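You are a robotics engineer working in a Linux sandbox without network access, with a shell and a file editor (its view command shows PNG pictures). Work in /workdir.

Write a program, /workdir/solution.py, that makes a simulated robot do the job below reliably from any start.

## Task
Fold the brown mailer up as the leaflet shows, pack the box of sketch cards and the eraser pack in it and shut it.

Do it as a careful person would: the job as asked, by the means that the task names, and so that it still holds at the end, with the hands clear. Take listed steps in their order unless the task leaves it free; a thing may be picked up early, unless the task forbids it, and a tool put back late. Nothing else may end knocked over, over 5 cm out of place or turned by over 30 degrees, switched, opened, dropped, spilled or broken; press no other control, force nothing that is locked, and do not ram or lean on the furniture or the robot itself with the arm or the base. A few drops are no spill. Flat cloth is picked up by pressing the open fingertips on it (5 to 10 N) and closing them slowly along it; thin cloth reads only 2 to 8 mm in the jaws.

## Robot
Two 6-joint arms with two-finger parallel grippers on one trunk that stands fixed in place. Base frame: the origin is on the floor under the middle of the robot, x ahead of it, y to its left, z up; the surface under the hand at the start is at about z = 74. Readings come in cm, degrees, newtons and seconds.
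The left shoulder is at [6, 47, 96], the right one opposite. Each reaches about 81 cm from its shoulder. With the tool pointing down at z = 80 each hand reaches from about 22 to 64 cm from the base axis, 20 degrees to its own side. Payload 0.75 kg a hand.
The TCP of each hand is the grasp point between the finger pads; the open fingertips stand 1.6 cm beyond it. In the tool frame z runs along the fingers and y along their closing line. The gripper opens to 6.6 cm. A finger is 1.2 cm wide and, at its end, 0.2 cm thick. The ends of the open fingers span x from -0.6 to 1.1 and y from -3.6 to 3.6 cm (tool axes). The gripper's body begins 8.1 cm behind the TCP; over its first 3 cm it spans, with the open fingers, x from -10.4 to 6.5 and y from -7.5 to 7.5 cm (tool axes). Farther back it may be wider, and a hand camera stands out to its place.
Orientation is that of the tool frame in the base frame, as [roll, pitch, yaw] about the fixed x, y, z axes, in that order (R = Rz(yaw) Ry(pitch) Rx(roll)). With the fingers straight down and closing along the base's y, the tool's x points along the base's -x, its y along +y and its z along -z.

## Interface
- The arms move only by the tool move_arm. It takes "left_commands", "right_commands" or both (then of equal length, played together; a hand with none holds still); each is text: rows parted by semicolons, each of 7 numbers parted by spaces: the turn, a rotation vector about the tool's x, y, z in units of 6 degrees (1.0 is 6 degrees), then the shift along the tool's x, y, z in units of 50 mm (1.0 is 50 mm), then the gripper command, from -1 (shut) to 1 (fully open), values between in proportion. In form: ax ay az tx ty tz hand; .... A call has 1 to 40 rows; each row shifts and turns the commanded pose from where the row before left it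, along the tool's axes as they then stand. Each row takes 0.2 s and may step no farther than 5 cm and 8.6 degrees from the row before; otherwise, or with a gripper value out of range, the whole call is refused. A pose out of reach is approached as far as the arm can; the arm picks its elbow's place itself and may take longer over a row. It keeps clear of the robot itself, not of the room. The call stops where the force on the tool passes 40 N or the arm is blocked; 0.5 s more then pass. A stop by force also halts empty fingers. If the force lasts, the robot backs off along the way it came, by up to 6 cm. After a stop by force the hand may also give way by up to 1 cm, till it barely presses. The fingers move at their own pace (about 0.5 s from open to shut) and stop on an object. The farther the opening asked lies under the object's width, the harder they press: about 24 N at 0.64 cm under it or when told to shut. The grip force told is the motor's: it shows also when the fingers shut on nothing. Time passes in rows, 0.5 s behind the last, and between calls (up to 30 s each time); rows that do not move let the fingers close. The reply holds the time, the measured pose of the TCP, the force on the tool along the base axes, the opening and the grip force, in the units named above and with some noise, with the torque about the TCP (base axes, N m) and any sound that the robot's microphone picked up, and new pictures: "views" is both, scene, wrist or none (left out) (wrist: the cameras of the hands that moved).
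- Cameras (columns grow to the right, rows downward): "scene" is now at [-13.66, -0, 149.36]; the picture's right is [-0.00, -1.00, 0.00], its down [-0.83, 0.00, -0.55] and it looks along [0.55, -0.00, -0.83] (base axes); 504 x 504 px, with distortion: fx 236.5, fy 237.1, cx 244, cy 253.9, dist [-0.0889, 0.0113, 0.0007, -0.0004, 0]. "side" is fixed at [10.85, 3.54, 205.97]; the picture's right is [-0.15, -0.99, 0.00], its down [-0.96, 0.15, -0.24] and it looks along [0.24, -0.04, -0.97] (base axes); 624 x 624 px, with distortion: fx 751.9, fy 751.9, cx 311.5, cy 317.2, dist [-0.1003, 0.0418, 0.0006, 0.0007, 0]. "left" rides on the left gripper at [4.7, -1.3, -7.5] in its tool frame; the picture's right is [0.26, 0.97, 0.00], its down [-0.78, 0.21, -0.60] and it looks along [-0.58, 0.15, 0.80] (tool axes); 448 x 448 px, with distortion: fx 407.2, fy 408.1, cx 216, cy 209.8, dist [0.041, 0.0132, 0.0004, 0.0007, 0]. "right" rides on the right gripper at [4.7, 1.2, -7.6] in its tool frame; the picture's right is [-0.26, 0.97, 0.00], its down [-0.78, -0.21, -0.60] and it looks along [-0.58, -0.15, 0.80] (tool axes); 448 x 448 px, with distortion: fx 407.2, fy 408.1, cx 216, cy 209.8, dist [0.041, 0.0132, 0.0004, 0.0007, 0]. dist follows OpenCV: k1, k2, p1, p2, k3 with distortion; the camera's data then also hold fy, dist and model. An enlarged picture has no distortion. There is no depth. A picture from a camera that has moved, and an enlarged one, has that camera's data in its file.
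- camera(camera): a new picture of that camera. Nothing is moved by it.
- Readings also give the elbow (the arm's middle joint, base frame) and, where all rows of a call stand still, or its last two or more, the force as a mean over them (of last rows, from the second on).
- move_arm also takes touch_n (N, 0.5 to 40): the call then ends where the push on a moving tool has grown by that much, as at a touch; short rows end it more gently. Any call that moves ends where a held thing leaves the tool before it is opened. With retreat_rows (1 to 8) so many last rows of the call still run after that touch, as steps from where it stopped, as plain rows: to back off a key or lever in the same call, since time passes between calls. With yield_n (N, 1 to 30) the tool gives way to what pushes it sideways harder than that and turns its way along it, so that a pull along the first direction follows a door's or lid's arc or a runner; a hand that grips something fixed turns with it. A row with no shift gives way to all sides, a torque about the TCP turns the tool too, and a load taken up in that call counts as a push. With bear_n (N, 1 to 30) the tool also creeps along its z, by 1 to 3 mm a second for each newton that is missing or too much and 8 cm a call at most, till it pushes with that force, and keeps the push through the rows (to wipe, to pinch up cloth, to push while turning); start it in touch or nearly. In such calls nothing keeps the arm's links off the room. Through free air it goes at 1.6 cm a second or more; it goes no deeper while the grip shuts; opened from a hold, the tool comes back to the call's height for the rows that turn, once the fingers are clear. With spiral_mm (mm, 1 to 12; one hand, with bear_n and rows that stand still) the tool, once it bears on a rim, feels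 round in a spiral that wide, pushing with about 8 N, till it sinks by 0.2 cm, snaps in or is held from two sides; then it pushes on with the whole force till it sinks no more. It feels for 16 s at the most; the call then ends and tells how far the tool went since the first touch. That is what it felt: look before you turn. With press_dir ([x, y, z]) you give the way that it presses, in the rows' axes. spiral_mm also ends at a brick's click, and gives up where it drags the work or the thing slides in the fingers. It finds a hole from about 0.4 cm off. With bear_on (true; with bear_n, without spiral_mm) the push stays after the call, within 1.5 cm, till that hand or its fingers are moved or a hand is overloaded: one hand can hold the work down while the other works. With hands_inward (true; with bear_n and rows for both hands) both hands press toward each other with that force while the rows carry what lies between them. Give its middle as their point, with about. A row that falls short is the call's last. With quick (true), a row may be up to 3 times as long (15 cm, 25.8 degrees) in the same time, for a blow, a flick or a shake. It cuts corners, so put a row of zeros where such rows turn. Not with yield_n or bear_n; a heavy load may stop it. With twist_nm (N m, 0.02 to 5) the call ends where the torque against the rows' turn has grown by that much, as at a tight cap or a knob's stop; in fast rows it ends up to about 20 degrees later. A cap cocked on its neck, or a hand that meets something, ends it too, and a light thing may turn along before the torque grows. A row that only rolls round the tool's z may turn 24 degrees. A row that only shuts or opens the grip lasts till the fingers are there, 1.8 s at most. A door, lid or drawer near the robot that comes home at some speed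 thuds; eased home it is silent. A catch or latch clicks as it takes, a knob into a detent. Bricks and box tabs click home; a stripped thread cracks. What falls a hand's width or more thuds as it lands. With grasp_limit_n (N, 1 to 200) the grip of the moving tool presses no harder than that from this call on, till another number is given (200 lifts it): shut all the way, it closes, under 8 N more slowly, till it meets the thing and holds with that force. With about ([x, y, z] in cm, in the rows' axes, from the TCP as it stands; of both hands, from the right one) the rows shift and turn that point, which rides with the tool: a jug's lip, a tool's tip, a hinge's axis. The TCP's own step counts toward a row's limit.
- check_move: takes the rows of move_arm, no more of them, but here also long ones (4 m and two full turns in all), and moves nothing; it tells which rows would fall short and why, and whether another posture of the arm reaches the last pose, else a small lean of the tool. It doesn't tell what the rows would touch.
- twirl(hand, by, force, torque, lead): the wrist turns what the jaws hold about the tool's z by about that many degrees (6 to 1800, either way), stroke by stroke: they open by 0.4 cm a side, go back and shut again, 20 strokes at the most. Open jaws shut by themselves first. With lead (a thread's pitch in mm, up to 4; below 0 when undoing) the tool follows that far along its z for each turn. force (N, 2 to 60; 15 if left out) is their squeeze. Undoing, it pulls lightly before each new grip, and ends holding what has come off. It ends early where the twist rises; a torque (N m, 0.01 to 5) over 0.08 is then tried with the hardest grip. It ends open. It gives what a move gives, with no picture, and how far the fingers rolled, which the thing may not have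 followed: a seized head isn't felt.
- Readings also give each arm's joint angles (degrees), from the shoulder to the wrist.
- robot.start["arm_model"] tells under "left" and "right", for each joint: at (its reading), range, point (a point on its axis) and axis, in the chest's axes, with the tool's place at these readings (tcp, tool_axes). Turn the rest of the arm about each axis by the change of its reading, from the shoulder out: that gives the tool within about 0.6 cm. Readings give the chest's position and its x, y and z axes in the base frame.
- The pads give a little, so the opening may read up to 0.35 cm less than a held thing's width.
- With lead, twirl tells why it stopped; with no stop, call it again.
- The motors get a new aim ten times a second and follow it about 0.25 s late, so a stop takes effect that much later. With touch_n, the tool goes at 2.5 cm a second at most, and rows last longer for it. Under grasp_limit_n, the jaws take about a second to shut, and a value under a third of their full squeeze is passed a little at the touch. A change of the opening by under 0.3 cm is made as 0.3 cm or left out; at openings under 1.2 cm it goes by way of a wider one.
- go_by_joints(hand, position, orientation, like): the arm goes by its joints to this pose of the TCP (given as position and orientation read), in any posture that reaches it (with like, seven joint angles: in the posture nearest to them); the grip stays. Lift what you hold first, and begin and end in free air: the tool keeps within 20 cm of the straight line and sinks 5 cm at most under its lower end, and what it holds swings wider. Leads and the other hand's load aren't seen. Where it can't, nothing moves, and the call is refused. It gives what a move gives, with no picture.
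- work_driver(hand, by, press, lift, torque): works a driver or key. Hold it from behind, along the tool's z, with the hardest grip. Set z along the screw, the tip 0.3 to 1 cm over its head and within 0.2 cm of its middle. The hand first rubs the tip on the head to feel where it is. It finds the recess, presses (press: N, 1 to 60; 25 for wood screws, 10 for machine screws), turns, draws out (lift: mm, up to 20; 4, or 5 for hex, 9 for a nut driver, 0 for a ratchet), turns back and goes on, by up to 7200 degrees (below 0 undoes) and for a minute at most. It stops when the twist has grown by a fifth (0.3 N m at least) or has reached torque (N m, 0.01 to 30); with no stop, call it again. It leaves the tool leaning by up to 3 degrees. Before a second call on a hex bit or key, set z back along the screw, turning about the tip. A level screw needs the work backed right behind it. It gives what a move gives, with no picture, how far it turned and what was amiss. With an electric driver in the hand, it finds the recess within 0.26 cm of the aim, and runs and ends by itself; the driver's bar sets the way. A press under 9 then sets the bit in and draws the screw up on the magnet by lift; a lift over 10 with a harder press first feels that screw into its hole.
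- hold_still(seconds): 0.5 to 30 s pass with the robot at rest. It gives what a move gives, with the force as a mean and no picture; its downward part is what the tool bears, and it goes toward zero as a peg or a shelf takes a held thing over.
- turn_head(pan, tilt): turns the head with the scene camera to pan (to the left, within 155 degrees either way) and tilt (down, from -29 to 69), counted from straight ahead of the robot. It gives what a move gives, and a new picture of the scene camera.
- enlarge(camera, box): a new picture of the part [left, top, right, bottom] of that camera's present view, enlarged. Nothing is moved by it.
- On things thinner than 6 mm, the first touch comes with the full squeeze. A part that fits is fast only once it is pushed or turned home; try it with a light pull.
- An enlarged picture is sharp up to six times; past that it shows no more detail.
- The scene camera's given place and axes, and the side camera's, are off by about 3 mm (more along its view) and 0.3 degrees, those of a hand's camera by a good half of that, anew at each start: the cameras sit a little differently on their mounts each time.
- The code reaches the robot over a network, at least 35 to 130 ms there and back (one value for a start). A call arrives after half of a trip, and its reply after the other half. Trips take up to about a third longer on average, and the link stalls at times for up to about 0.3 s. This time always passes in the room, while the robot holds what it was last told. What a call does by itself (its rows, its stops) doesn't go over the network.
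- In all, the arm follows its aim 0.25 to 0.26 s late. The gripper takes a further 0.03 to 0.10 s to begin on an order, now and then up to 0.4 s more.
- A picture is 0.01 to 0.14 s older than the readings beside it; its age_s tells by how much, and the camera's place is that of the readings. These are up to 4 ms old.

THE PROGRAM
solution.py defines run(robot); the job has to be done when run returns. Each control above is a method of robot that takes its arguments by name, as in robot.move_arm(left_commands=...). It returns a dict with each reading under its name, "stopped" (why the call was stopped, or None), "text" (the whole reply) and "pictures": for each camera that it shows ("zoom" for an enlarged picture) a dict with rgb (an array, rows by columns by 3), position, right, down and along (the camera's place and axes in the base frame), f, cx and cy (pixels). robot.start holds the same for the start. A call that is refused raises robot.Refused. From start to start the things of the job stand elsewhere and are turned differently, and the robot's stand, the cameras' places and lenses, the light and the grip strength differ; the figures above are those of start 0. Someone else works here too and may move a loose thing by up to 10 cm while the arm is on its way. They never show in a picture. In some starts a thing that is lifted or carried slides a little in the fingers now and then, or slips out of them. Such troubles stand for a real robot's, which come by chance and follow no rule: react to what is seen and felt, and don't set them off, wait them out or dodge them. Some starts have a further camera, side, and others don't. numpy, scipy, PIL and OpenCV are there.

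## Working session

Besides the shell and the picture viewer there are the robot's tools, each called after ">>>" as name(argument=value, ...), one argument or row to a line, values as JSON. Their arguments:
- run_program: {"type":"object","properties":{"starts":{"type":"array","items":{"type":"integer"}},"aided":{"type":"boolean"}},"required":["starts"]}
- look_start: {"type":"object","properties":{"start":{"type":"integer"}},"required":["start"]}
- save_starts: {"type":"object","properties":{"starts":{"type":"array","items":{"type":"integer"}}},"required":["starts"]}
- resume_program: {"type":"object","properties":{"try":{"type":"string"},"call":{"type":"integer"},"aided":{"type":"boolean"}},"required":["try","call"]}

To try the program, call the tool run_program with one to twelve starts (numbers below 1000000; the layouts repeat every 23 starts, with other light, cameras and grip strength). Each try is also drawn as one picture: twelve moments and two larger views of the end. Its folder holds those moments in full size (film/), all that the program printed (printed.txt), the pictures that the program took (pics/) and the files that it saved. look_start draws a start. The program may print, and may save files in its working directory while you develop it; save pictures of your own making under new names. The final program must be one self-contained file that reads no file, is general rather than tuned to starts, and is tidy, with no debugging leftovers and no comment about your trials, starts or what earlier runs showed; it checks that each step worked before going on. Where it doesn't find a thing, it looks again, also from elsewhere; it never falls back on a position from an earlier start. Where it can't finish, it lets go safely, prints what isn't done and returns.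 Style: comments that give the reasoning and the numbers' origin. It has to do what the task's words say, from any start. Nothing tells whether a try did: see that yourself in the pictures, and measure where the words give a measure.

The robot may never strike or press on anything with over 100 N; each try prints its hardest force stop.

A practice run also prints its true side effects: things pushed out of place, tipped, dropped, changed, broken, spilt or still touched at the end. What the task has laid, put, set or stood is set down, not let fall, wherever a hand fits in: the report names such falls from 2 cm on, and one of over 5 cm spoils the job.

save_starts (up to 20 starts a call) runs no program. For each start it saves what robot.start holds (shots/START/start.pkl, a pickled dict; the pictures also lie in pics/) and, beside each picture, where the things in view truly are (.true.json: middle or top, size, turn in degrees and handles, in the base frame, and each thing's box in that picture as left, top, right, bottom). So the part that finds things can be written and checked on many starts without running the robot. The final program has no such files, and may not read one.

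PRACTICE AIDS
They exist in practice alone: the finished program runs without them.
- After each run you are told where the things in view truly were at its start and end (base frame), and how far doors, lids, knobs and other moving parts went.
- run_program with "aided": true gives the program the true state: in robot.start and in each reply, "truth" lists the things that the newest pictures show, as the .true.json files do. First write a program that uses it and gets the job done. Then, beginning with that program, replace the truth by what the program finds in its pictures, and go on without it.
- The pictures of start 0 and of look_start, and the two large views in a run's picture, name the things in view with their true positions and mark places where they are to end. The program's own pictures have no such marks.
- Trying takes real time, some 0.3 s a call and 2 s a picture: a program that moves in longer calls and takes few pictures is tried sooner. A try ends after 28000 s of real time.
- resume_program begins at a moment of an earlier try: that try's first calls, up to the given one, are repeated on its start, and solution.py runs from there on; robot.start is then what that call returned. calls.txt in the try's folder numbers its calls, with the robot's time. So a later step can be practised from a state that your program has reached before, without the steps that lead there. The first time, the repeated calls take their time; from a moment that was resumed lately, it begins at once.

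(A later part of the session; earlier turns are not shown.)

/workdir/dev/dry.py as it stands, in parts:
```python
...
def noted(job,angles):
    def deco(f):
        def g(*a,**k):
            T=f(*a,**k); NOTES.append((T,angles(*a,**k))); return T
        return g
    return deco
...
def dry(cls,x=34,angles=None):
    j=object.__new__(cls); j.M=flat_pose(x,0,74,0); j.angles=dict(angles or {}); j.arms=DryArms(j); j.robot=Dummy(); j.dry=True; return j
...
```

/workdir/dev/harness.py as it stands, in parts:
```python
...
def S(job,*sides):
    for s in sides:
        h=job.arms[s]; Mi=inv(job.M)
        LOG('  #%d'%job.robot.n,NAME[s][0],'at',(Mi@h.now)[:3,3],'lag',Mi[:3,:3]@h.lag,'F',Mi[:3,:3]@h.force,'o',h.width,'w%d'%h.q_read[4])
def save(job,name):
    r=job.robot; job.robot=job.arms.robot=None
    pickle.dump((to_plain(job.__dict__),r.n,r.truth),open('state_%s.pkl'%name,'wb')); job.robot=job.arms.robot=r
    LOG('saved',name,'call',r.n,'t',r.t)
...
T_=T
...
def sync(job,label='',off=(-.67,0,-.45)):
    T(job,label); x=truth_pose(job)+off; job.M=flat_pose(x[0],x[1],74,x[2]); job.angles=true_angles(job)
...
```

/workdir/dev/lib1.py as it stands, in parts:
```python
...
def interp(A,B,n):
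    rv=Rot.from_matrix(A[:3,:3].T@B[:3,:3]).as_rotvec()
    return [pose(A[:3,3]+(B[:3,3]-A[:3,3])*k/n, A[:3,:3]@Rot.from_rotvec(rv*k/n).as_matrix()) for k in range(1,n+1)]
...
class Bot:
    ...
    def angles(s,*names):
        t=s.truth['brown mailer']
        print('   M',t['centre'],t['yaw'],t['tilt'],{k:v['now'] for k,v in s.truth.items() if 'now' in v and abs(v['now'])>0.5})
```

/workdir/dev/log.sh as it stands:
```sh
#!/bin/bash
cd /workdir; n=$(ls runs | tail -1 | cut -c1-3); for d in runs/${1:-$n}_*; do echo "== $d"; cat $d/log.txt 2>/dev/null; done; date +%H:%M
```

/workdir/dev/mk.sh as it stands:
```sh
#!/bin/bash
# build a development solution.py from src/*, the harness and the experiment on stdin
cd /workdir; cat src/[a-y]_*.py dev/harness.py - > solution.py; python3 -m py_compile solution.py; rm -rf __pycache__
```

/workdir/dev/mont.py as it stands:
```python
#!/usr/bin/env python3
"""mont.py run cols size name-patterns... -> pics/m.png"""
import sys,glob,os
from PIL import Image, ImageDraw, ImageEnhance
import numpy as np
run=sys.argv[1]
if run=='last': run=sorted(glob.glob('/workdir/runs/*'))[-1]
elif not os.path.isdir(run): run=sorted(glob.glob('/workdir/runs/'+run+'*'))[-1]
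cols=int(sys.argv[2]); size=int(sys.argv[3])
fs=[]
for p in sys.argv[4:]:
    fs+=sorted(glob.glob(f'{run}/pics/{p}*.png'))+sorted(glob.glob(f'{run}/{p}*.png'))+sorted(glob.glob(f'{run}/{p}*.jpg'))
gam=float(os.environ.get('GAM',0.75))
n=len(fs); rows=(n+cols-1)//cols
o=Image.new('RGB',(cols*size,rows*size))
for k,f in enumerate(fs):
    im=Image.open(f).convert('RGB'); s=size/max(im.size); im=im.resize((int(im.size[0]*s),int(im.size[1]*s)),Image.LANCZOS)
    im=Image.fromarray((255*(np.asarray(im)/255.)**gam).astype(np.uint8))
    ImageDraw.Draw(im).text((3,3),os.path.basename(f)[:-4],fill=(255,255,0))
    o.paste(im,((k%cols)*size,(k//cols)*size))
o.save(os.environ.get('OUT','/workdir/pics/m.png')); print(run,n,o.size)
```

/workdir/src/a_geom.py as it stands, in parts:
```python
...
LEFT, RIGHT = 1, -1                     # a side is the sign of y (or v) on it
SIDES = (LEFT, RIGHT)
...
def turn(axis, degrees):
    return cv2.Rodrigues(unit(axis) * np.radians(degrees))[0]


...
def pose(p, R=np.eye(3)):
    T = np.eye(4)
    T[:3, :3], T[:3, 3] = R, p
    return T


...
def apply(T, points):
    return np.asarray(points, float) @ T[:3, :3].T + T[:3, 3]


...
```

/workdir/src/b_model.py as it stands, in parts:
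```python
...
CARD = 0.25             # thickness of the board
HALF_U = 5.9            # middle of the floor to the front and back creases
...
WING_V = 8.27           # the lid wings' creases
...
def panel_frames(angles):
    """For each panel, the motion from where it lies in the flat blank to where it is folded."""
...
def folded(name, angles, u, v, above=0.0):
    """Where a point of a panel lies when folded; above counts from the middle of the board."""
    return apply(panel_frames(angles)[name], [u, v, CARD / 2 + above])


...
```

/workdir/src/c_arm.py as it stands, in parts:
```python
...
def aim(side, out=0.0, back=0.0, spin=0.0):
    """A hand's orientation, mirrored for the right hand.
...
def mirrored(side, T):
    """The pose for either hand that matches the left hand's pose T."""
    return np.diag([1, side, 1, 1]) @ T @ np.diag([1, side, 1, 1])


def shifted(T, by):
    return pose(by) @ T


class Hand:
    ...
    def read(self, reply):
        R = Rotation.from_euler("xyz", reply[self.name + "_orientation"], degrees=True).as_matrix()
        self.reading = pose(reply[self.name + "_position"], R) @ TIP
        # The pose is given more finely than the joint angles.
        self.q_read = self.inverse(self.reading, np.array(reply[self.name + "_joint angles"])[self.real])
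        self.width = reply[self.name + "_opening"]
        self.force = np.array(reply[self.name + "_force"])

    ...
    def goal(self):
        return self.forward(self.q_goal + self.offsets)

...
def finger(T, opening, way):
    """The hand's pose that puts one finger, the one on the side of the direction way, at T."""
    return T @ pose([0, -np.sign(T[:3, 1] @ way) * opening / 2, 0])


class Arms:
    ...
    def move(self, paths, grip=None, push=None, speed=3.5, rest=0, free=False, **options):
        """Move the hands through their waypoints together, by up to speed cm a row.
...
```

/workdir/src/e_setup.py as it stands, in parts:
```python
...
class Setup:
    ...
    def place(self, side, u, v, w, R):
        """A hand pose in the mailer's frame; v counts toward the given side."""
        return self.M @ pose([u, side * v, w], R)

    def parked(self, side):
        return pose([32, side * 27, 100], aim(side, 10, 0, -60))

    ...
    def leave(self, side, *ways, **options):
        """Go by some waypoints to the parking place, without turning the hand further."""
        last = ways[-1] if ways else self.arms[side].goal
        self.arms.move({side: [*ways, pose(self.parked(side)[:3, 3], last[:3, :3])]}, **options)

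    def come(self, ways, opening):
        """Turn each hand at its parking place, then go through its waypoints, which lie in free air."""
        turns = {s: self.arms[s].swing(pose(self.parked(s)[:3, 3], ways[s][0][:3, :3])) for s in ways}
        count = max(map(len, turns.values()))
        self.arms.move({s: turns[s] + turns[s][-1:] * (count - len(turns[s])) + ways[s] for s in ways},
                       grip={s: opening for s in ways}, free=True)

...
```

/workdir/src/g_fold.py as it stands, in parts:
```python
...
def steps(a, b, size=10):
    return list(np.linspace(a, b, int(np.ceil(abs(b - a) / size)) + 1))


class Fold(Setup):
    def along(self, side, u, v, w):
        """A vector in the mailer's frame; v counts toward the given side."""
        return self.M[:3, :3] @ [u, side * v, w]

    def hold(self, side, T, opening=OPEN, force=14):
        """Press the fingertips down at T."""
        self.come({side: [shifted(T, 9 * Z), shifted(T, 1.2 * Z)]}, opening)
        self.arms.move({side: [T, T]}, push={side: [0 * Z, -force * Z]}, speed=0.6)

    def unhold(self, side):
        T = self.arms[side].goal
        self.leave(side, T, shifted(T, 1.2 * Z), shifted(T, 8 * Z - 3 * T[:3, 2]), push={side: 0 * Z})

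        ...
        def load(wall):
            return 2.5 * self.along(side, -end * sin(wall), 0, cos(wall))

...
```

View /workdir/pics/m.png

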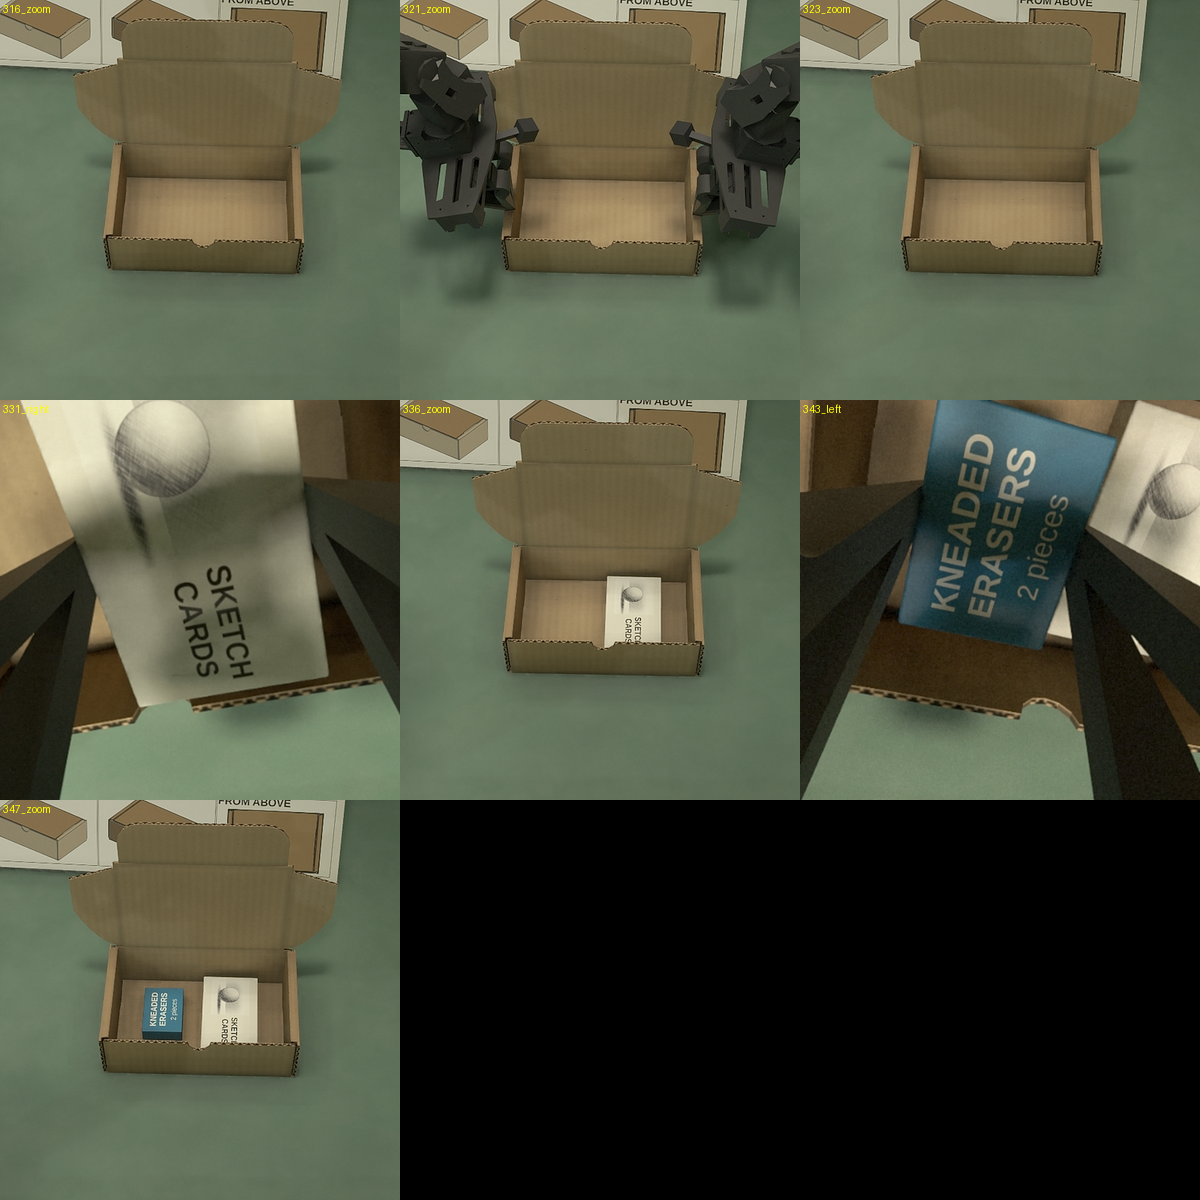

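```bash
cd /workdir && cp /tmp/exp.py dev/exp_pack.py && cat > /tmp/exp.py <<'EOF'
def hold_front(self,side,v=4):
    T=self.place(side,-HALF_U,v,3.0,aim(side,12,0,90))
    self.come({side:[shifted(T,8*Z),T]},2.5)
    self.arms.move({},grip={side:0},rest=2); self.arms.move({},push={side:-10*Z})
def free_front(self,side):
    self.arms.move({},push={side:0*Z}); self.arms.move({},grip={side:2.5},rest=1)
    self.leave(side,self.arms[side].goal@pose(-8*Z))
def bend_flap(self,side,peak=110,sw=35):
    @noted(self,lambda b:{'tuck':b})
    def at(b):
        F=panel_frames({**self.angles,'tuck':b})['tuck']
        R=turn(Z,-sw)@np.array([[1,0,0],[0,0,-1],[0,1,0]])
        return self.M@mirrored(side,F@pose([22.65+2.5,6.0,CARD/2],R))
    self.come({side:[at(0)@pose(-7*Z),at(0)]},3)
    self.arms.move({},grip={side:0},rest=2); S(self,side); T_(self,'flap pinched')
    for a,b in ((0,45),(45,80),(80,peak)):
        self.arms.move({side:[at(x) for x in steps(a,b)]},speed=.8); S(self,side); T_(self,'flap %d'%b)
    self.arms.move({side:[at(x) for x in steps(peak,55)]},speed=.8)
    self.arms.move({},grip={side:3},rest=1)
    self.leave(side,at(55)@pose(-7*Z)); self.angles['tuck']=55
def bend_wings(self,peak=112,sw=40):
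    wing=('wing',LEFT)
    def frame(b): return panel_frames({**self.angles,wing:b})[wing]
    def gap(b): return float(np.interp(b,(60,61,peak),(0,.8,2.4)))
    @noted(self,lambda s,b:{('wing',1):b,('wing',-1):b})
    def at(s,b):
        R=frame(min(b,60))[:3,:3]@turn(Z,-sw)@np.array([[-1,0,0],[0,0,-1],[0,-1,0]])
        if b<=60: return self.M@mirrored(s,pose(apply(frame(b),[18.7,WING_V+2.5,CARD/2]),R))
        return self.M@mirrored(s,finger(pose(apply(frame(b),[18.7,WING_V+2.5,0]),R),gap(b),Y))
    self.come({s:[at(s,0)@pose(-7*Z),at(s,0)] for s in SIDES},3)
    self.arms.move({},grip={s:0 for s in SIDES},rest=2); S(self,*SIDES); T_(self,'wings pinched')
    for a,b in ((0,30),(30,60),(60,85),(85,peak)):
        B=steps(a,b)
        self.arms.move({s:[at(s,x) for x in B] for s in SIDES},grip={s:[gap(x) for x in B] for s in SIDES},
                       push={s:[self.along(s,0,-np.interp(x,(45,70,110),(0,3,5)),0) for x in B] for s in SIDES},speed=.6); S(self,*SIDES); T_(self,'wings %d'%b)
    self.arms.move({s:[at(s,x) for x in steps(peak,62)] for s in SIDES},grip={s:2.4 for s in SIDES},push={s:0*Z for s in SIDES},speed=1)
    self.arms.move({s:[at(s,62)@pose(-7*Z),pose(self.parked(s)[:3,3],at(s,62)[:3,:3])] for s in SIDES})
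    for s in SIDES: self.angles['wing',s]=55
def lower_lid(self,to=58,bend=104):
    wing=('wing',LEFT)
    @noted(self,lambda s,l,b:{('wing',1):max(b,55),('wing',-1):max(b,55),'lid':l})
    def at(s,l,b): return self.M@mirrored(s,pose(folded(wing,{**self.angles,'lid':l,wing:b},18.9,WING_V+3.1,-.4),aim(LEFT,58,0,90)))
    def force(s,b): return self.along(s,0,-np.interp(b,(55,100),(0,5)),0)
    b0=min(self.angles['wing',s] for s in SIDES)
    self.come({s:[at(s,0,b0)@pose(-7*Z),at(s,0,b0)@pose(-1*Z)] for s in SIDES},0)
    for part in ([(0,b) for b in steps(b0,bend)],[(l,bend) for l in steps(0,30)],[(l,bend) for l in steps(30,to)]):
        self.arms.move({s:[at(s,*p) for p in part] for s in SIDES},push={s:[force(s,p[1]) for p in part] for s in SIDES},speed=.6); S(self,*SIDES); T_(self,'lid %s'%(part[-1],))
    out={s:shifted(at(s,to,bend),self.along(s,0,2,0)) for s in SIDES}
    self.arms.move(out,push={s:0*Z for s in SIDES},speed=.6)
    self.arms.move({s:[out[s]@pose(-6*Z),pose(self.parked(s)[:3,3],out[s][:3,:3])] for s in SIDES})
    self.angles['lid']=50
    for s in SIDES: self.angles['wing',s]=88
EOF
(cat /tmp/exp.py; cat <<'EOF'
ang={'front':90,'back':89}
for s in SIDES: ang.update({('front ear',s):90,('back ear',s):90,('outer',s):90,('rim',s):80,('inner',s):99})
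j=dry(Fold,42,ang); hold_front(j,LEFT); bend_flap(j,RIGHT); free_front(j,LEFT); bend_wings(j); lower_lid(j)
EOF
) | dev/dry.py
```

```text
hold_front:4 [3] l:front/f=-0.0@0
hold_front:4 [2] l:front/f=-0.0@0
come:579 [34] l:front/f=-0.0@32
bend_flap:15 [4] l:front/f=-0.0@0 r:tuck/f=-0.0@2
bend_flap:17 [11] l:front/f=-0.0@0 r:tuck/f=-0.0@0
bend_flap:17 [9] l:front/f=-0.0@0 r:tuck/f=-0.0@6
bend_flap:17 [7] l:front/f=-0.0@0 r:tuck/f=-0.0@0 l:tuck/rail=0.3@6
bend_flap:18 [13] l:front/f=-0.0@0 l:tuck/rail=0.3@0 r:tuck/f=-0.0@8
bend_flap:19 [3] l:front/f=-0.0@0
free_front:6 [1] l:front/f=-0.0@0
leave:573 [11] l:tuck/rail=0.7@2
bend_wings:31 [4] l:Wgl/f=-0.0@2 r:Wgr/f=-0.0@2
bend_wings:34 [10] l:Wgl/f=-0.3@8 r:Wgr/f=-0.3@8
bend_wings:34 [10] l:Wgl/f=-0.3@2 r:Wgr/f=-0.3@2 l:pitch=2.6@5 r:pitch=2.6@5 l:jump=-81.5@6 r:jump=-81.3@6 l:limit4=-95.4@9 r:limit4=-95.4@9
bend_wings:34 [5] l:limit4=-99.9@4 l:pitch=13.4@0 r:limit4=-99.9@4 r:pitch=13.5@0 l:Wgl/f=-0.0@0 r:Wgr/f=-0.0@0
bend_wings:34 [4] l:limit4=-104.8@3 r:limit4=-104.8@3
bend_wings:36 [6] l:limit4=-104.8@0 r:limit4=-104.8@0 l:pitch=13.8@5 r:pitch=13.9@5
bend_wings:37 [8] l:limit4=-158.8@7 l:pitch=14.9@0 r:limit4=-158.7@7 r:pitch=14.9@0
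come:579 [62] l:limit4=-146.2@0 r:limit4=-146.1@0 l:limit5=8.2@32 r:limit5=8.3@32
```

```bash
cd /workdir && python3 - <<'EOF'
s=open('/tmp/exp.py').read()
s=s.replace('def bend_wings(self,peak=112,sw=40):','def bend_wings(self,peak=112,sw=62,top=50):')
s=s.replace('(60,61,peak),(0,.8,2.4)','(top,top+1,peak),(0,.8,2.0)').replace('min(b,60)','min(b,top)').replace('if b<=60','if b<=top').replace('18.7,WING_V+2.5','19.2,WING_V+3.0').replace('((0,30),(30,60),(60,85)','((0,25),(25,top),(top,85)')
open('/tmp/exp.py','w').write(s)
EOF
(cat /tmp/exp.py; cat <<'EOF'
ang={'front':90,'back':89}
for s in SIDES: ang.update({('front ear',s):90,('back ear',s):90,('outer',s):90,('rim',s):80,('inner',s):99})
j=dry(Fold,42,ang); j.hold(LEFT,j.place(LEFT,-3,8.95,5.65,aim(LEFT,25,-5,90)),0); bend_flap(j,RIGHT); j.unhold(LEFT); bend_wings(j); lower_lid(j)
EOF
) | dev/dry.py
```

```text
bend_flap:15 [4] r:tuck/f=-0.0@2
bend_flap:17 [11] r:tuck/f=-0.0@0
bend_flap:17 [9] r:tuck/f=-0.0@6
bend_flap:17 [7] r:tuck/f=-0.0@0
bend_flap:18 [13] r:tuck/f=-0.0@8
bend_wings:31 [4] l:Wgl/f=-0.0@2 r:Wgr/f=-0.0@2
bend_wings:34 [7] l:Wgl/f=-0.0@0 r:Wgr/f=-0.0@0
bend_wings:34 [7] l:Wgl/f=-0.0@4 r:Wgr/f=-0.0@4
bend_wings:34 [6] l:Wgl/f=-0.0@0 r:Wgr/f=-0.0@0
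bend_wings:34 [4] l:Wgl/f=-0.1@3 r:Wgr/f=-0.1@3 l:tuck/f=0.1@3 r:tuck/f=0.1@3
bend_wings:36 [6] l:Wgl/f=-0.1@0 r:Wgr/f=-0.1@0
```

```bash
cd /workdir && (cat /tmp/exp.py; cat <<'EOF'
def run(robot):
    j=load(robot,Fold,'040','packed')
    j.hold(LEFT,j.place(LEFT,-3,8.95,5.65,aim(LEFT,25,-5,90)),0); S(j,LEFT); bend_flap(j,RIGHT); j.unhold(LEFT); sync(j,'flap'); save(j,'flap')
    bend_wings(j); sync(j,'wings'); save(j,'wings')
    if min(j.angles['wing',s] for s in SIDES)<40: return
    lower_lid(j); sync(j,'lowered'); save(j,'low')
EOF
) | dev/mk.sh
```

```text
(no output)
```

>>> resume_program(
  try="040_start2",
  call=287,
  aided=true,
)

```text
start 2: the program ran to its end; ended at 764 s after 33 calls; force stops 0; side effects: none; picture: runs/041_start2/film.png
truly, at the start (base frame, cm): brown mailer middle [36.1, 1.2, 74.1], turned -97.0 degrees; box of sketch cards middle [46.7, -21.0, 74.9], turned 114.0 degrees; brown mailer inside top [36.5, 1.1, 74.3], turned -97.0 degrees; eraser pack middle [49.8, 29.0, 74.9], turned 160.0 degrees; brown mailer right wall top middle [34.3, -13.7, 74.1], turned to 0.0 degrees (shut 90.0, open 0.0); brown mailer right outer wall middle [34.7, -10.7, 74.1], turned to -0.0 degrees (shut 90.0, open 0.0); brown mailer right inner wall middle [34.0, -16.6, 74.1], turned to 0.0 degrees (shut 90.0, open 0.0); brown mailer right front ear middle [26.3, -9.3, 74.1], turned to -0.0 degrees (shut 90.0, open 0.0); brown mailer right back ear middle [43.1, -11.3, 74.1], turned to 0.0 degrees (shut 90.0, open 0.0); brown mailer left front ear middle [29.1, 13.7, 74.1], turned to -0.0 degrees (shut 90.0, open 0.0); brown mailer left outer wall middle [37.5, 13.1, 74.1], turned to -0.0 degrees (shut 90.0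, open 0.0); brown mailer left wall top middle [37.9, 16.1, 74.1], turned to 0.0 degrees (shut 90.0, open 0.0); brown mailer front wall middle [27.6, 2.2, 74.1], turned to 0.0 degrees (shut 90.0, open 0.0); brown mailer left inner wall middle [38.2, 19.0, 74.1], turned to 0.0 degrees (shut 90.0, open 0.0); brown mailer back wall middle [44.6, 0.2, 74.1], turned to -0.0 degrees (shut 90.0, open 0.0); brown mailer right lid wing middle [51.9, -10.9, 74.1], turned to 0.0 degrees (shut 90.0, open 0.0)
truly, at the end (base frame, cm): brown mailer middle [41.0, 0.0, 74.1], turned -90.0 degrees; box of sketch cards middle [41.4, -2.9, 75.2], turned 179.0 degrees; brown mailer inside top [41.4, 0.0, 74.3], turned -90.0 degrees; eraser pack middle [41.6, 3.8, 75.2], turned 0.0 degrees; brown mailer right lid wing middle [45.9, -10.0, 85.3], turned to 22.3 degrees (shut 90.0, open 0.0); brown mailer left lid wing middle [46.0, 9.9, 85.3], turned to 21.8 degrees (shut 90.0, open 0.0); brown mailer right wall top middle [40.9, -9.1, 79.5], turned to 80.6 degrees (shut 90.0, open 0.0); brown mailer left wall top middle [41.0, 9.0, 79.5], turned to 80.2 degrees (shut 90.0, open 0.0); brown mailer tuck flap middle [44.6, -0.1, 92.2], turned to 54.8 degrees (shut 90.0, open 0.0); brown mailer left front ear middle [37.7, 9.0, 76.7], turned to 89.5 degrees (shut 90.0, open 0.0); brown mailer right outer wall middle [40.9, -9.4, 76.8], turned to 89.5 degrees (shut 90.0, open 0.0); board clip middle [45.8, 44.5, 77.9], turned -90.0 degrees; brown mailer left outer wall middle [41.0, 9.3, 76.8], turned to 89.6 degrees (shut 90.0, open 0.0); brown mailer right inner wall middle [40.9, -8.7, 77.0], turned to 98.5 degrees (shut 90.0, open 0.0); brown mailer left inner wall middle [41.0, 8.6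, 77.0], turned to 98.9 degrees (shut 90.0, open 0.0); brown mailer left back ear middle [44.3, 9.0, 76.7], turned to 89.5 degrees (shut 90.0, open 0.0)
truly, parts that move: brown mailer right wall top turns from 90 (shut) to 0 (open) degrees: 0 at the start, 0 to 80.6 on the way, 80.6 at the end; brown mailer right outer wall turns from 90 (shut) to 0 (open) degrees: -0 at the start, -0 to 89.5 on the way, 89.5 at the end; brown mailer right inner wall turns from 90 (shut) to 0 (open) degrees: 0 at the start, 0 to 98.5 on the way, 98.5 at the end; brown mailer right front ear turns from 90 (shut) to 0 (open) degrees: -0 at the start, -0 to -0 on the way, -0 at the end; brown mailer right back ear turns from 90 (shut) to 0 (open) degrees: 0 at the start, 0 to 0 on the way, 0 at the end; brown mailer left front ear turns from 90 (shut) to 0 (open) degrees: -0 at the start, -0 to 89.6 on the way, 89.5 at the end; brown mailer left outer wall turns from 90 (shut) to 0 (open) degrees: -0 at the start, -0 to 89.8 on the way, 89.6 at the end; brown mailer left wall top turns from 90 (shut) to 0 (open) degrees: 0 at the start, 0 to 80.2 on the way, 80.2 at the end
```

```bash
cd /workdir && dev/log.sh | sed -E 's/ (BE|FE|In|Ou|Rm)[lr]=[0-9]+\??//g' | cut -c1-170; python3 dev/mont.py last 4 330 '[0-9]*'
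```

```text
== runs/041_start2
  #290 l at [-3.02  9.    5.68] lag [ 0.02 -0.05 -0.03] F [ 0.4   0.02 20.6 ] o 0.0 w30
  #293 r at [ 5.9  -6.   19.07] lag [0.18 0.   0.3 ] F [-4.16 -3.57  1.  ] o 0.21 w47
T#294 flap pinched [42.5, 0.0, 74.1] -2.0 tilt 0 back=90 front=90 lid=1
  #295 r at [ 4.18 -5.97 18.57] lag [ 0.12 -0.03  0.08] F [ 2.26  0.99 -0.5 ] o 0.23 w24
T#296 flap 45 [42.6, 0.0, 74.2] -1.0 tilt 0 back=90 front=90 lid=3 tuck=40
  #297 r at [ 3.5  -5.95 17.33] lag [ 0.1  -0.05 -0.  ] F [-0.28 -0.51  3.2 ] o 0.21 w49
T#298 flap 80 [42.6, 0.0, 74.2] -1.0 tilt 0 back=90 front=90 lid=3 tuck=75
  #299 r at [ 3.77 -6.01 16.09] lag [-0.07  0.01 -0.05] F [-3.01 -2.22  3.2 ] o 0.21 w76
T#300 flap 110 [42.7, 0.0, 74.2] -1.0 tilt 0 back=90? front=90 lid=2 tuck=107
T#305 flap [42.7, 0.0, 74.1] -1.0 tilt 0 back=90? front=90? lid=2? tuck=52
saved flap call 305 t 737.6
  #308 l at [ 5.87 11.15 13.44] lag [-0.18  0.12 -0.02] F [-0.65  2.08  2.  ] o 0.21 w53
  #308 r at [  5.79 -11.25  13.34] lag [-0.1  -0.02  0.08] F [-3.99 -4.6  -0.2 ] o 0.21 w49
T#309 wings pinched [42.8, 0.0, 74.2] -1.0 tilt 0 back=90 front=90? lid=1 tuck=52
  #310 l at [ 4.39 11.01 13.4 ] lag [ 0.03 -0.02 -0.01] F [ 5.9  -4.16 -0.7 ] o 0.21 w36
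  #310 r at [  4.3  -10.87  13.34] lag [ 0.13 -0.12  0.05] F [ 3.42  3.18 -1.2 ] o 0.21 w33
T#311 wings 25 [42.6, 0.1, 74.2] -1.0 tilt 0 Wgr=24 Wgl=24 back=90 front=90? lid=1 tuck=52
  #312 l at [ 3.35 10.26 13.41] lag [ 0.04 -0.06 -0.05] F [ 3.43 -1.02 -0.5 ] o 0.21 w29
  #312 r at [  3.21 -10.    13.38] lag [ 0.19 -0.2  -0.01] F [-0.64 -2.42 -1.4 ] o 0.21 w29
T#313 wings 50 [42.6, 0.1, 74.2] 0.0 tilt 0 Wgr=50 Wgl=49 back=90 front=90? lid=1 tuck=52
  #314 l at [ 3.36  9.63 13.57] lag [-1.12 -1.53 -0.24] F [-5.26 18.98  2.9 ] o 1.27 w30
  #314 r at [ 3.52 -9.52 13.63] lag [-1.28  1.43 -0.3 ] F [ -3.75 -18.7    4.4 ] o 1.27 w30
T#315 wings 85 [41.3, 0.0, 74.2] 0.0 tilt 0 Wgr=30 Wgl=30 back=90 front=90? lid=2 tuck=55
  #316 l at [ 4.75  9.9  13.59] lag [-2.53 -3.4  -0.26] F [-3.62 25.52  5.  ] o 1.54 w32
  #316 r at [ 4.98 -9.67 13.62] lag [-2.76  3.18 -0.28] F [ -5.32 -28.04   5.7 ] o 1.54 w32
T#317 wings 112 [41.3, 0.0, 74.5] 0.0 tilt 3 Wgr=25 Wgl=25 back=90 front=90? tuck=60
T#320 wings [41.0, 0.0, 74.1] 0.0 tilt 0 Wgr=22 Wgl=22 back=90? front=90? lid=3? tuck=55
saved wings call 320 t 763.9
05:57
/workdir/runs/041_start2 12 (1320, 990)
```

View /workdir/pics/m.png

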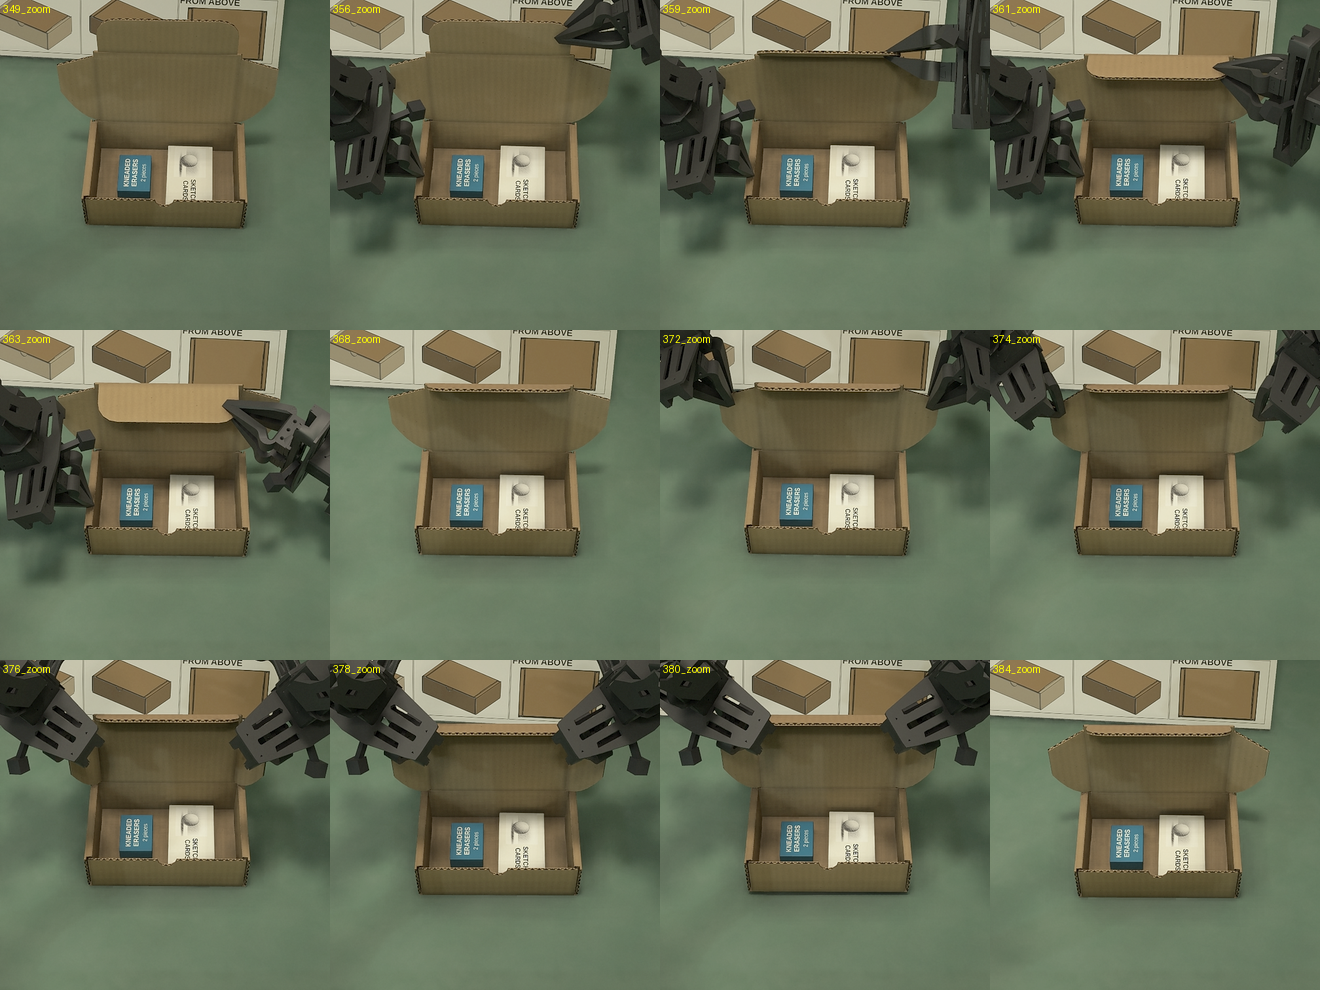

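```bash
cd /workdir && python3 - <<'EOF'
s=open('/tmp/exp.py').read()
a=s.index('def bend_wings'); b=s.index('def lower_lid')
s=s[:a]+'''def bend_wings(self,peak=118,sw=55):
    wing=('wing',LEFT)
    @noted(self,lambda s,b:{('wing',s):b})
    def at(s,b):
        F=panel_frames({**self.angles,wing:b})[wing]
        return self.M@mirrored(s,F@pose([18.9,WING_V+2.9,CARD/2],turn(Z,-sw)@np.array([[-1,0,0],[0,0,-1],[0,-1,0]])))
    self.come({s:[at(s,0)@pose(-7*Z),at(s,0)] for s in SIDES},3)
    self.arms.move({},grip={s:0 for s in SIDES},rest=2); S(self,*SIDES); T_(self,'wings pinched')
    for s in SIDES:
        for a,b in ((0,60),(60,peak),(peak,55)):
            self.arms.move({s:[at(s,x) for x in steps(a,b)]},speed=.8); S(self,*SIDES); T_(self,'wings %d'%b)
        self.angles['wing',s]=55
    self.arms.move({},grip={s:2.4 for s in SIDES},rest=1)
    self.arms.move({s:[at(s,55)@pose(-7*Z),pose(self.parked(s)[:3,3],at(s,55)[:3,:3])] for s in SIDES})
'''+s[b:]
open('/tmp/exp.py','w').write(s)
EOF
(cat /tmp/exp.py; cat <<'EOF'
ang={'front':90,'back':89,'tuck':52}
for s in SIDES: ang.update({('front ear',s):90,('back ear',s):90,('outer',s):90,('rim',s):80,('inner',s):99})
for x in (40,43):
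  for sw in (55,62): print(x,sw); j=dry(Fold,x,ang); bend_wings(j,sw=sw)
lower_lid(j)
EOF
) | dev/dry.py | sed -E 's/[lr]:Wg[lr]\/f=-0.0@[0-9]+//g'
```

```text
40 55
bend_wings:28 [4]  
bend_wings:31 [13]  
bend_wings:31 [13]   l:tuck/f=-0.9@12 l:tuck/rail=0.2@12
bend_wings:31 [15] l:tuck/f=-0.9@0 l:tuck/rail=0.2@0  
bend_wings:31 [13]  
bend_wings:31 [13]   r:tuck/f=-0.9@12 r:tuck/rail=0.2@12
bend_wings:31 [15]  r:tuck/f=-0.9@0 r:tuck/rail=0.2@0 
40 62
bend_wings:28 [4]  
bend_wings:31 [13]  
bend_wings:31 [13]   l:tuck/f=-1.2@12 l:tuck/rail=0.4@12
bend_wings:31 [15] l:tuck/f=-1.2@0 l:tuck/rail=0.4@0  
bend_wings:31 [13]  
bend_wings:31 [13]   r:tuck/f=-1.2@12 r:tuck/rail=0.4@12
bend_wings:31 [15]  r:tuck/f=-1.2@0 r:tuck/rail=0.4@0 
43 55
bend_wings:28 [4]  
bend_wings:31 [13]  
bend_wings:31 [13]   l:tuck/f=-0.9@12 l:tuck/rail=0.2@12
bend_wings:31 [15] l:tuck/f=-0.9@0 l:tuck/rail=0.2@0  
bend_wings:31 [13]  
bend_wings:31 [13]   r:tuck/f=-0.9@12 r:tuck/rail=0.2@12
bend_wings:31 [15]  r:tuck/f=-0.9@0 r:tuck/rail=0.2@0 
43 62
bend_wings:28 [4]  
bend_wings:31 [13]  
bend_wings:31 [13]   l:tuck/f=-1.2@12 l:tuck/rail=0.4@12
bend_wings:31 [15] l:tuck/f=-1.2@0 l:tuck/rail=0.4@0  
bend_wings:31 [13]  
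bend_wings:31 [13]   r:tuck/f=-1.2@12 r:tuck/rail=0.4@12
bend_wings:31 [15]  r:tuck/f=-1.2@0 r:tuck/rail=0.4@0 
```

```bash
cd /workdir && sed -i 's/def bend_wings(self,peak=118,sw=55)/def bend_wings(self,peak=112,sw=52,gu=18.2)/; s/F@pose(\[18.9,WING_V+2.9/F@pose([gu,WING_V+2.9/' /tmp/exp.py; (cat /tmp/exp.py; cat <<'EOF'
ang={'front':90,'back':89,'tuck':52}
for s in SIDES: ang.update({('front ear',s):90,('back ear',s):90,('outer',s):90,('rim',s):80,('inner',s):99})
for x in (40,43):
  for sw,gu in ((48,18.9),(52,18.9),(50,18)): print(x,sw,gu); j=dry(Fold,x,ang); bend_wings(j,sw=sw,gu=gu)
lower_lid(j)
EOF
) | dev/dry.py | sed -E 's/[lr]:Wg[lr]\/f=-0.0@[0-9]+//g' | grep -v '\] *$' | grep -v ' r:'
```

```text
40 48 18.9
bend_wings:31 [13]   l:pitch=10.0@9 l:jump=-31.9@10
bend_wings:31 [13]   l:tuck/f=-0.0@12 l:tuck/rail=0.9@12
bend_wings:31 [13] l:tuck/f=-0.0@0 l:tuck/rail=0.9@0   l:pitch=13.4@12
40 52 18.9
bend_wings:31 [13]   l:tuck/f=-0.4@12 l:tuck/rail=0.8@12
bend_wings:31 [13] l:tuck/f=-0.4@0 l:tuck/rail=0.8@0  
40 50 18
bend_wings:31 [13]   l:pitch=11.8@9 l:jump=-26.7@10
bend_wings:31 [13]   l:tuck/rail=0.3@12
bend_wings:31 [13] l:tuck/rail=0.3@0   l:pitch=14.7@12
43 48 18.9
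bend_wings:31 [13]   l:pitch=12.2@10 l:jump=-26.6@10
bend_wings:31 [13]   l:tuck/f=-0.0@12 l:tuck/rail=0.9@12
bend_wings:31 [13] l:tuck/f=-0.0@0 l:tuck/rail=0.9@0   l:pitch=14.0@12
43 52 18.9
bend_wings:31 [13]   l:tuck/f=-0.4@12 l:tuck/rail=0.8@12
bend_wings:31 [13] l:tuck/f=-0.4@0 l:tuck/rail=0.8@0  
43 50 18
bend_wings:31 [13]   l:pitch=14.2@10 l:jump=-22.8@10
bend_wings:31 [13]   l:tuck/rail=0.3@12
bend_wings:31 [13] l:tuck/rail=0.3@0  
```

```bash
cd /workdir && sed -i 's/def bend_wings(self,peak=112,sw=52,gu=18.2)/def bend_wings(self,peak=112,sw=53,gu=18.4)/' /tmp/exp.py; (cat /tmp/exp.py; cat <<'EOF'
def run(robot):
    j=load(robot,Fold,'041','flap')
    bend_wings(j); sync(j,'wings'); save(j,'wings')
    if min(j.angles['wing',s] for s in SIDES)<40: return
    lower_lid(j); sync(j,'lowered'); save(j,'low')
EOF
) | dev/mk.sh
```

```text
(no output)
```

>>> resume_program(
  try="041_start2",
  call=305,
  aided=true,
)

```text
start 2: the program ran to its end; ended at 793 s after 29 calls; force stops 0; side effects: none; picture: runs/042_start2/film.png
truly, at the start (base frame, cm): brown mailer middle [36.1, 1.2, 74.1], turned -97.0 degrees; box of sketch cards middle [46.7, -21.0, 74.9], turned 114.0 degrees; brown mailer inside top [36.5, 1.1, 74.3], turned -97.0 degrees; eraser pack middle [49.8, 29.0, 74.9], turned 160.0 degrees; brown mailer right wall top middle [34.3, -13.7, 74.1], turned to 0.0 degrees (shut 90.0, open 0.0); brown mailer right outer wall middle [34.7, -10.7, 74.1], turned to -0.0 degrees (shut 90.0, open 0.0); brown mailer right inner wall middle [34.0, -16.6, 74.1], turned to 0.0 degrees (shut 90.0, open 0.0); brown mailer right front ear middle [26.3, -9.3, 74.1], turned to -0.0 degrees (shut 90.0, open 0.0); brown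 mailer right back ear middle [43.1, -11.3, 74.1], turned to 0.0 degrees (shut 90.0, open 0.0); brown mailer left front ear middle [29.1, 13.7, 74.1], turned to -0.0 degrees (shut 90.0, open 0.0); brown mailer left outer wall middle [37.5, 13.1, 74.1], turned to -0.0 degrees (shut 90.0, open 0.0); brown mailer left wall top middle [37.9, 16.1, 74.1], turned to 0.0 degrees (shut 90.0, open 0.0); brown mailer front wall middle [27.6, 2.2, 74.1], turned to 0.0 degrees (shut 90.0, open 0.0); brown mailer left inner wall middle [38.2, 19.0, 74.1], turned to 0.0 degrees (shut 90.0, open 0.0); brown mailer back wall middle [44.6, 0.2, 74.1], turned to -0.0 degrees (shut 90.0, open 0.0); brown mailer right lid wing middle [51.9, -10.9, 74.1], turned to 0.0 degrees (shut 90.0, open 0.0)
truly, at the end (base frame, cm): brown mailer middle [33.2, -0.7, 74.1], turned -97.0 degrees; box of sketch cards middle [33.5, -3.7, 75.2], turned 173.0 degrees; brown mailer inside top [33.6, -0.7, 74.3], turned -97.0 degrees; eraser pack middle [34.5, 3.0, 75.2], turned -7.0 degrees; brown mailer right lid wing middle [35.8, -10.4, 85.3], turned to 55.6 degrees (shut 90.0, open 0.0); brown mailer left lid wing middle [38.3, 8.0, 85.3], turned to 56.2 degrees (shut 90.0, open 0.0); brown mailer right wall top middle [32.0, -9.6, 79.5], turned to 80.7 degrees (shut 90.0, open 0.0); brown mailer tuck flap middle [36.6, -1.1, 92.3], turned to 48.3 degrees (shut 90.0, open 0.0); brown mailer left wall top middle [34.4, 8.3, 79.5], turned to 80.3 degrees (shut 90.0, open 0.0); brown mailer right outer wall middle [32.0, -10.0, 76.8], turned to 89.6 degrees (shut 90.0, open 0.0); board clip middle [45.8, 44.5, 77.9], turned -90.0 degrees; brown mailer right inner wall middle [32.0, -9.3, 77.0], turned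 to 98.5 degrees (shut 90.0, open 0.0); brown mailer left outer wall middle [34.4, 8.6, 76.8], turned to 89.6 degrees (shut 90.0, open 0.0); brown mailer left front ear middle [31.1, 8.7, 76.7], turned to 89.5 degrees (shut 90.0, open 0.0); brown mailer right front ear middle [28.7, -9.2, 76.7], turned to 89.5 degrees (shut 90.0, open 0.0); brown mailer left inner wall middle [34.3, 7.9, 77.0], turned to 98.8 degrees (shut 90.0, open 0.0)
truly, parts that move: brown mailer right wall top turns from 90 (shut) to 0 (open) degrees: 0 at the start, 0 to 80.7 on the way, 80.7 at the end; brown mailer right outer wall turns from 90 (shut) to 0 (open) degrees: -0 at the start, -0 to 89.6 on the way, 89.6 at the end; brown mailer right inner wall turns from 90 (shut) to 0 (open) degrees: 0 at the start, 0 to 98.5 on the way, 98.5 at the end; brown mailer right front ear turns from 90 (shut) to 0 (open) degrees: -0 at the start, -0 to 89.5 on the way, 89.5 at the end; brown mailer right back ear turns from 90 (shut) to 0 (open) degrees: 0 at the start, 0 to 0 on the way, 0 at the end; brown mailer left front ear turns from 90 (shut) to 0 (open) degrees: -0 at the start, -0 to 89.5 on the way, 89.5 at the end; brown mailer left outer wall turns from 90 (shut) to 0 (open) degrees: -0 at the start, -0 to 89.7 on the way, 89.6 at the end; brown mailer left wall top turns from 90 (shut) to 0 (open) degrees: 0 at the start, 0 to 80.3 on the way, 80.3 at the end
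```

```bash
cd /workdir && dev/log.sh | sed -E 's/ (BE|FE|In|Ou|Rm)[lr]=[0-9]+\??//g' | cut -c1-170; python3 dev/mont.py last 5 260 '[0-9]*'
```

```text
== runs/042_start2
  #308 l at [ 5.71 11.22 12.45] lag [-0.   -0.05  0.17] F [-4.97  2.98  1.1 ] o 0.21 w49
  #308 r at [  5.84 -11.13  12.58] lag [-0.13 -0.04  0.04] F [-1.66 -1.54  0.9 ] o 0.21 w44
T#309 wings pinched [42.8, 0.0, 74.2] 0.0 tilt 0 Wgr=1 Wgl=-1 back=90 front=90? lid=2 tuck=52
  #310 l at [ 3.1   9.76 12.46] lag [ 0.11 -0.04  0.09] F [-5.43  5.47  2.4 ] o 0.21 w17
  #310 r at [  5.88 -11.09  12.58] lag [-0.17 -0.08  0.04] F [-1.08 -0.73  0.5 ] o 0.21 w44
T#311 wings 60 [42.7, -0.1, 74.2] 0.0 tilt 0 Wgr=1 Wgl=58 back=90 front=90? lid=1 tuck=52
  #312 l at [ 3.05  7.21 12.46] lag [-0.03 -0.03  0.09] F [-4.06  6.7   0.7 ] o 0.21 w64
  #312 r at [  5.89 -11.09  12.57] lag [-0.18 -0.08  0.05] F [-0.18 -1.    0.6 ] o 0.21 w44
T#313 wings 112 [42.8, 0.0, 74.2] 0.0 tilt 0 Wgr=1 Wgl=111 back=90 front=90? lid=1 tuck=48
  #314 l at [ 3.48  9.97 12.51] lag [-0.15 -0.04  0.05] F [ 3.01 -4.43 -0.9 ] o 0.21 w15
  #314 r at [  5.83 -11.1   12.58] lag [-0.12 -0.07  0.04] F [-2.67 -1.17 -0.4 ] o 0.21 w44
T#315 wings 55 [42.8, 0.1, 74.2] -1.0 tilt 0 Wgl=55 back=90 front=90? lid=1 tuck=48
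  #316 l at [ 3.53 10.07 12.53] lag [-0.19 -0.14  0.03] F [ 2.87 -2.93 -2.1 ] o 0.21 w15
  #316 r at [ 2.9  -9.51 12.57] lag [ 0.3  -0.21 -0.01] F [-3.81 -3.69  1.6 ] o 0.21 w18
T#317 wings 60 [42.6, 0.3, 74.2] -2.0 tilt 0 Wgr=57 Wgl=56 back=90 front=90 lid=1 tuck=48
  #318 l at [ 3.51 10.09 12.54] lag [-0.17 -0.16  0.02] F [ 2.99 -3.63 -2.5 ] o 0.21 w15
  #318 r at [ 2.76 -6.77 12.54] lag [ 0.26 -0.41  0.01] F [-4.  -4.3  1.1] o 0.21 w65
T#319 wings 112 [42.7, 0.2, 74.2] -1.0 tilt 0 Wgr=110 Wgl=55 back=90 front=90? lid=1 tuck=48
  #320 l at [ 3.49 10.07 12.57] lag [-0.16 -0.14 -0.01] F [ 2.98 -3.33 -2.3 ] o 0.21 w15
  #320 r at [ 3.25 -9.72 12.61] lag [ 0.09 -0.21 -0.05] F [ 3.26  5.78 -2.1 ] o 0.21 w15
T#321 wings 55 [42.7, 0.2, 74.2] -1.0 tilt 0 Wgr=54 Wgl=55 back=90 front=90? lid=1 tuck=48
T#324 wings [42.7, 0.2, 74.1] -1.0 tilt 0 Wgr=54 Wgl=55 back=90? front=90? lid=1? tuck=48
saved wings call 324 t 773.9
  #326 l at [ 1.9   6.64 13.43] lag [ 0.85  1.26 -0.32] F [-4.4   2.86  1.  ] o 0.0 w50
  #326 r at [ 1.89 -6.73 13.42] lag [ 0.86 -1.18 -0.31] F [-3.92 -2.53  2.3 ] o 0.0 w44
T#327 lid (0, np.float64(104.0)) [38.7, -1.2, 74.1] -7.0 tilt 0 Wgr=56 Wgl=56 back=91 front=90? lid=5 tuck=48
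  #328 l at [-1.28  6.81 10.99] lag [ 0.6   1.09 -0.47] F [ 0.91 -0.27  2.1 ] o 0.0 w47
  #328 r at [-1.28 -6.98 10.96] lag [ 0.6  -0.92 -0.44] F [ 0.61 -0.38  2.4 ] o 0.0 w42
T#329 lid (np.float64(30.0), 104) [35.3, -0.9, 74.1] -7.0 tilt 0 Wgr=56 Wgl=56 back=91 front=90? lid=4 tuck=48
  #330 l at [-2.77  6.78  7.43] lag [ 0.47  1.13 -0.59] F [ 1.42 -0.65  2.2 ] o 0.0 w47
  #330 r at [-2.87 -6.96  7.29] lag [ 0.57 -0.95 -0.45] F [ 1.53 -0.85  2.8 ] o 0.0 w42
T#331 lid (np.float64(58.0), 104) [33.3, -0.7, 74.1] -8.0 tilt 0 Wgr=56 Wgl=56 back=91 front=90? lid=2 tuck=48
T#334 lowered [33.2, -0.7, 74.1] -7.0 tilt 0 Wgr=56 Wgl=56 back=91? front=90? lid=2? tuck=48
saved low call 334 t 792.8
06:01
/workdir/runs/042_start2 13 (1300, 780)
```

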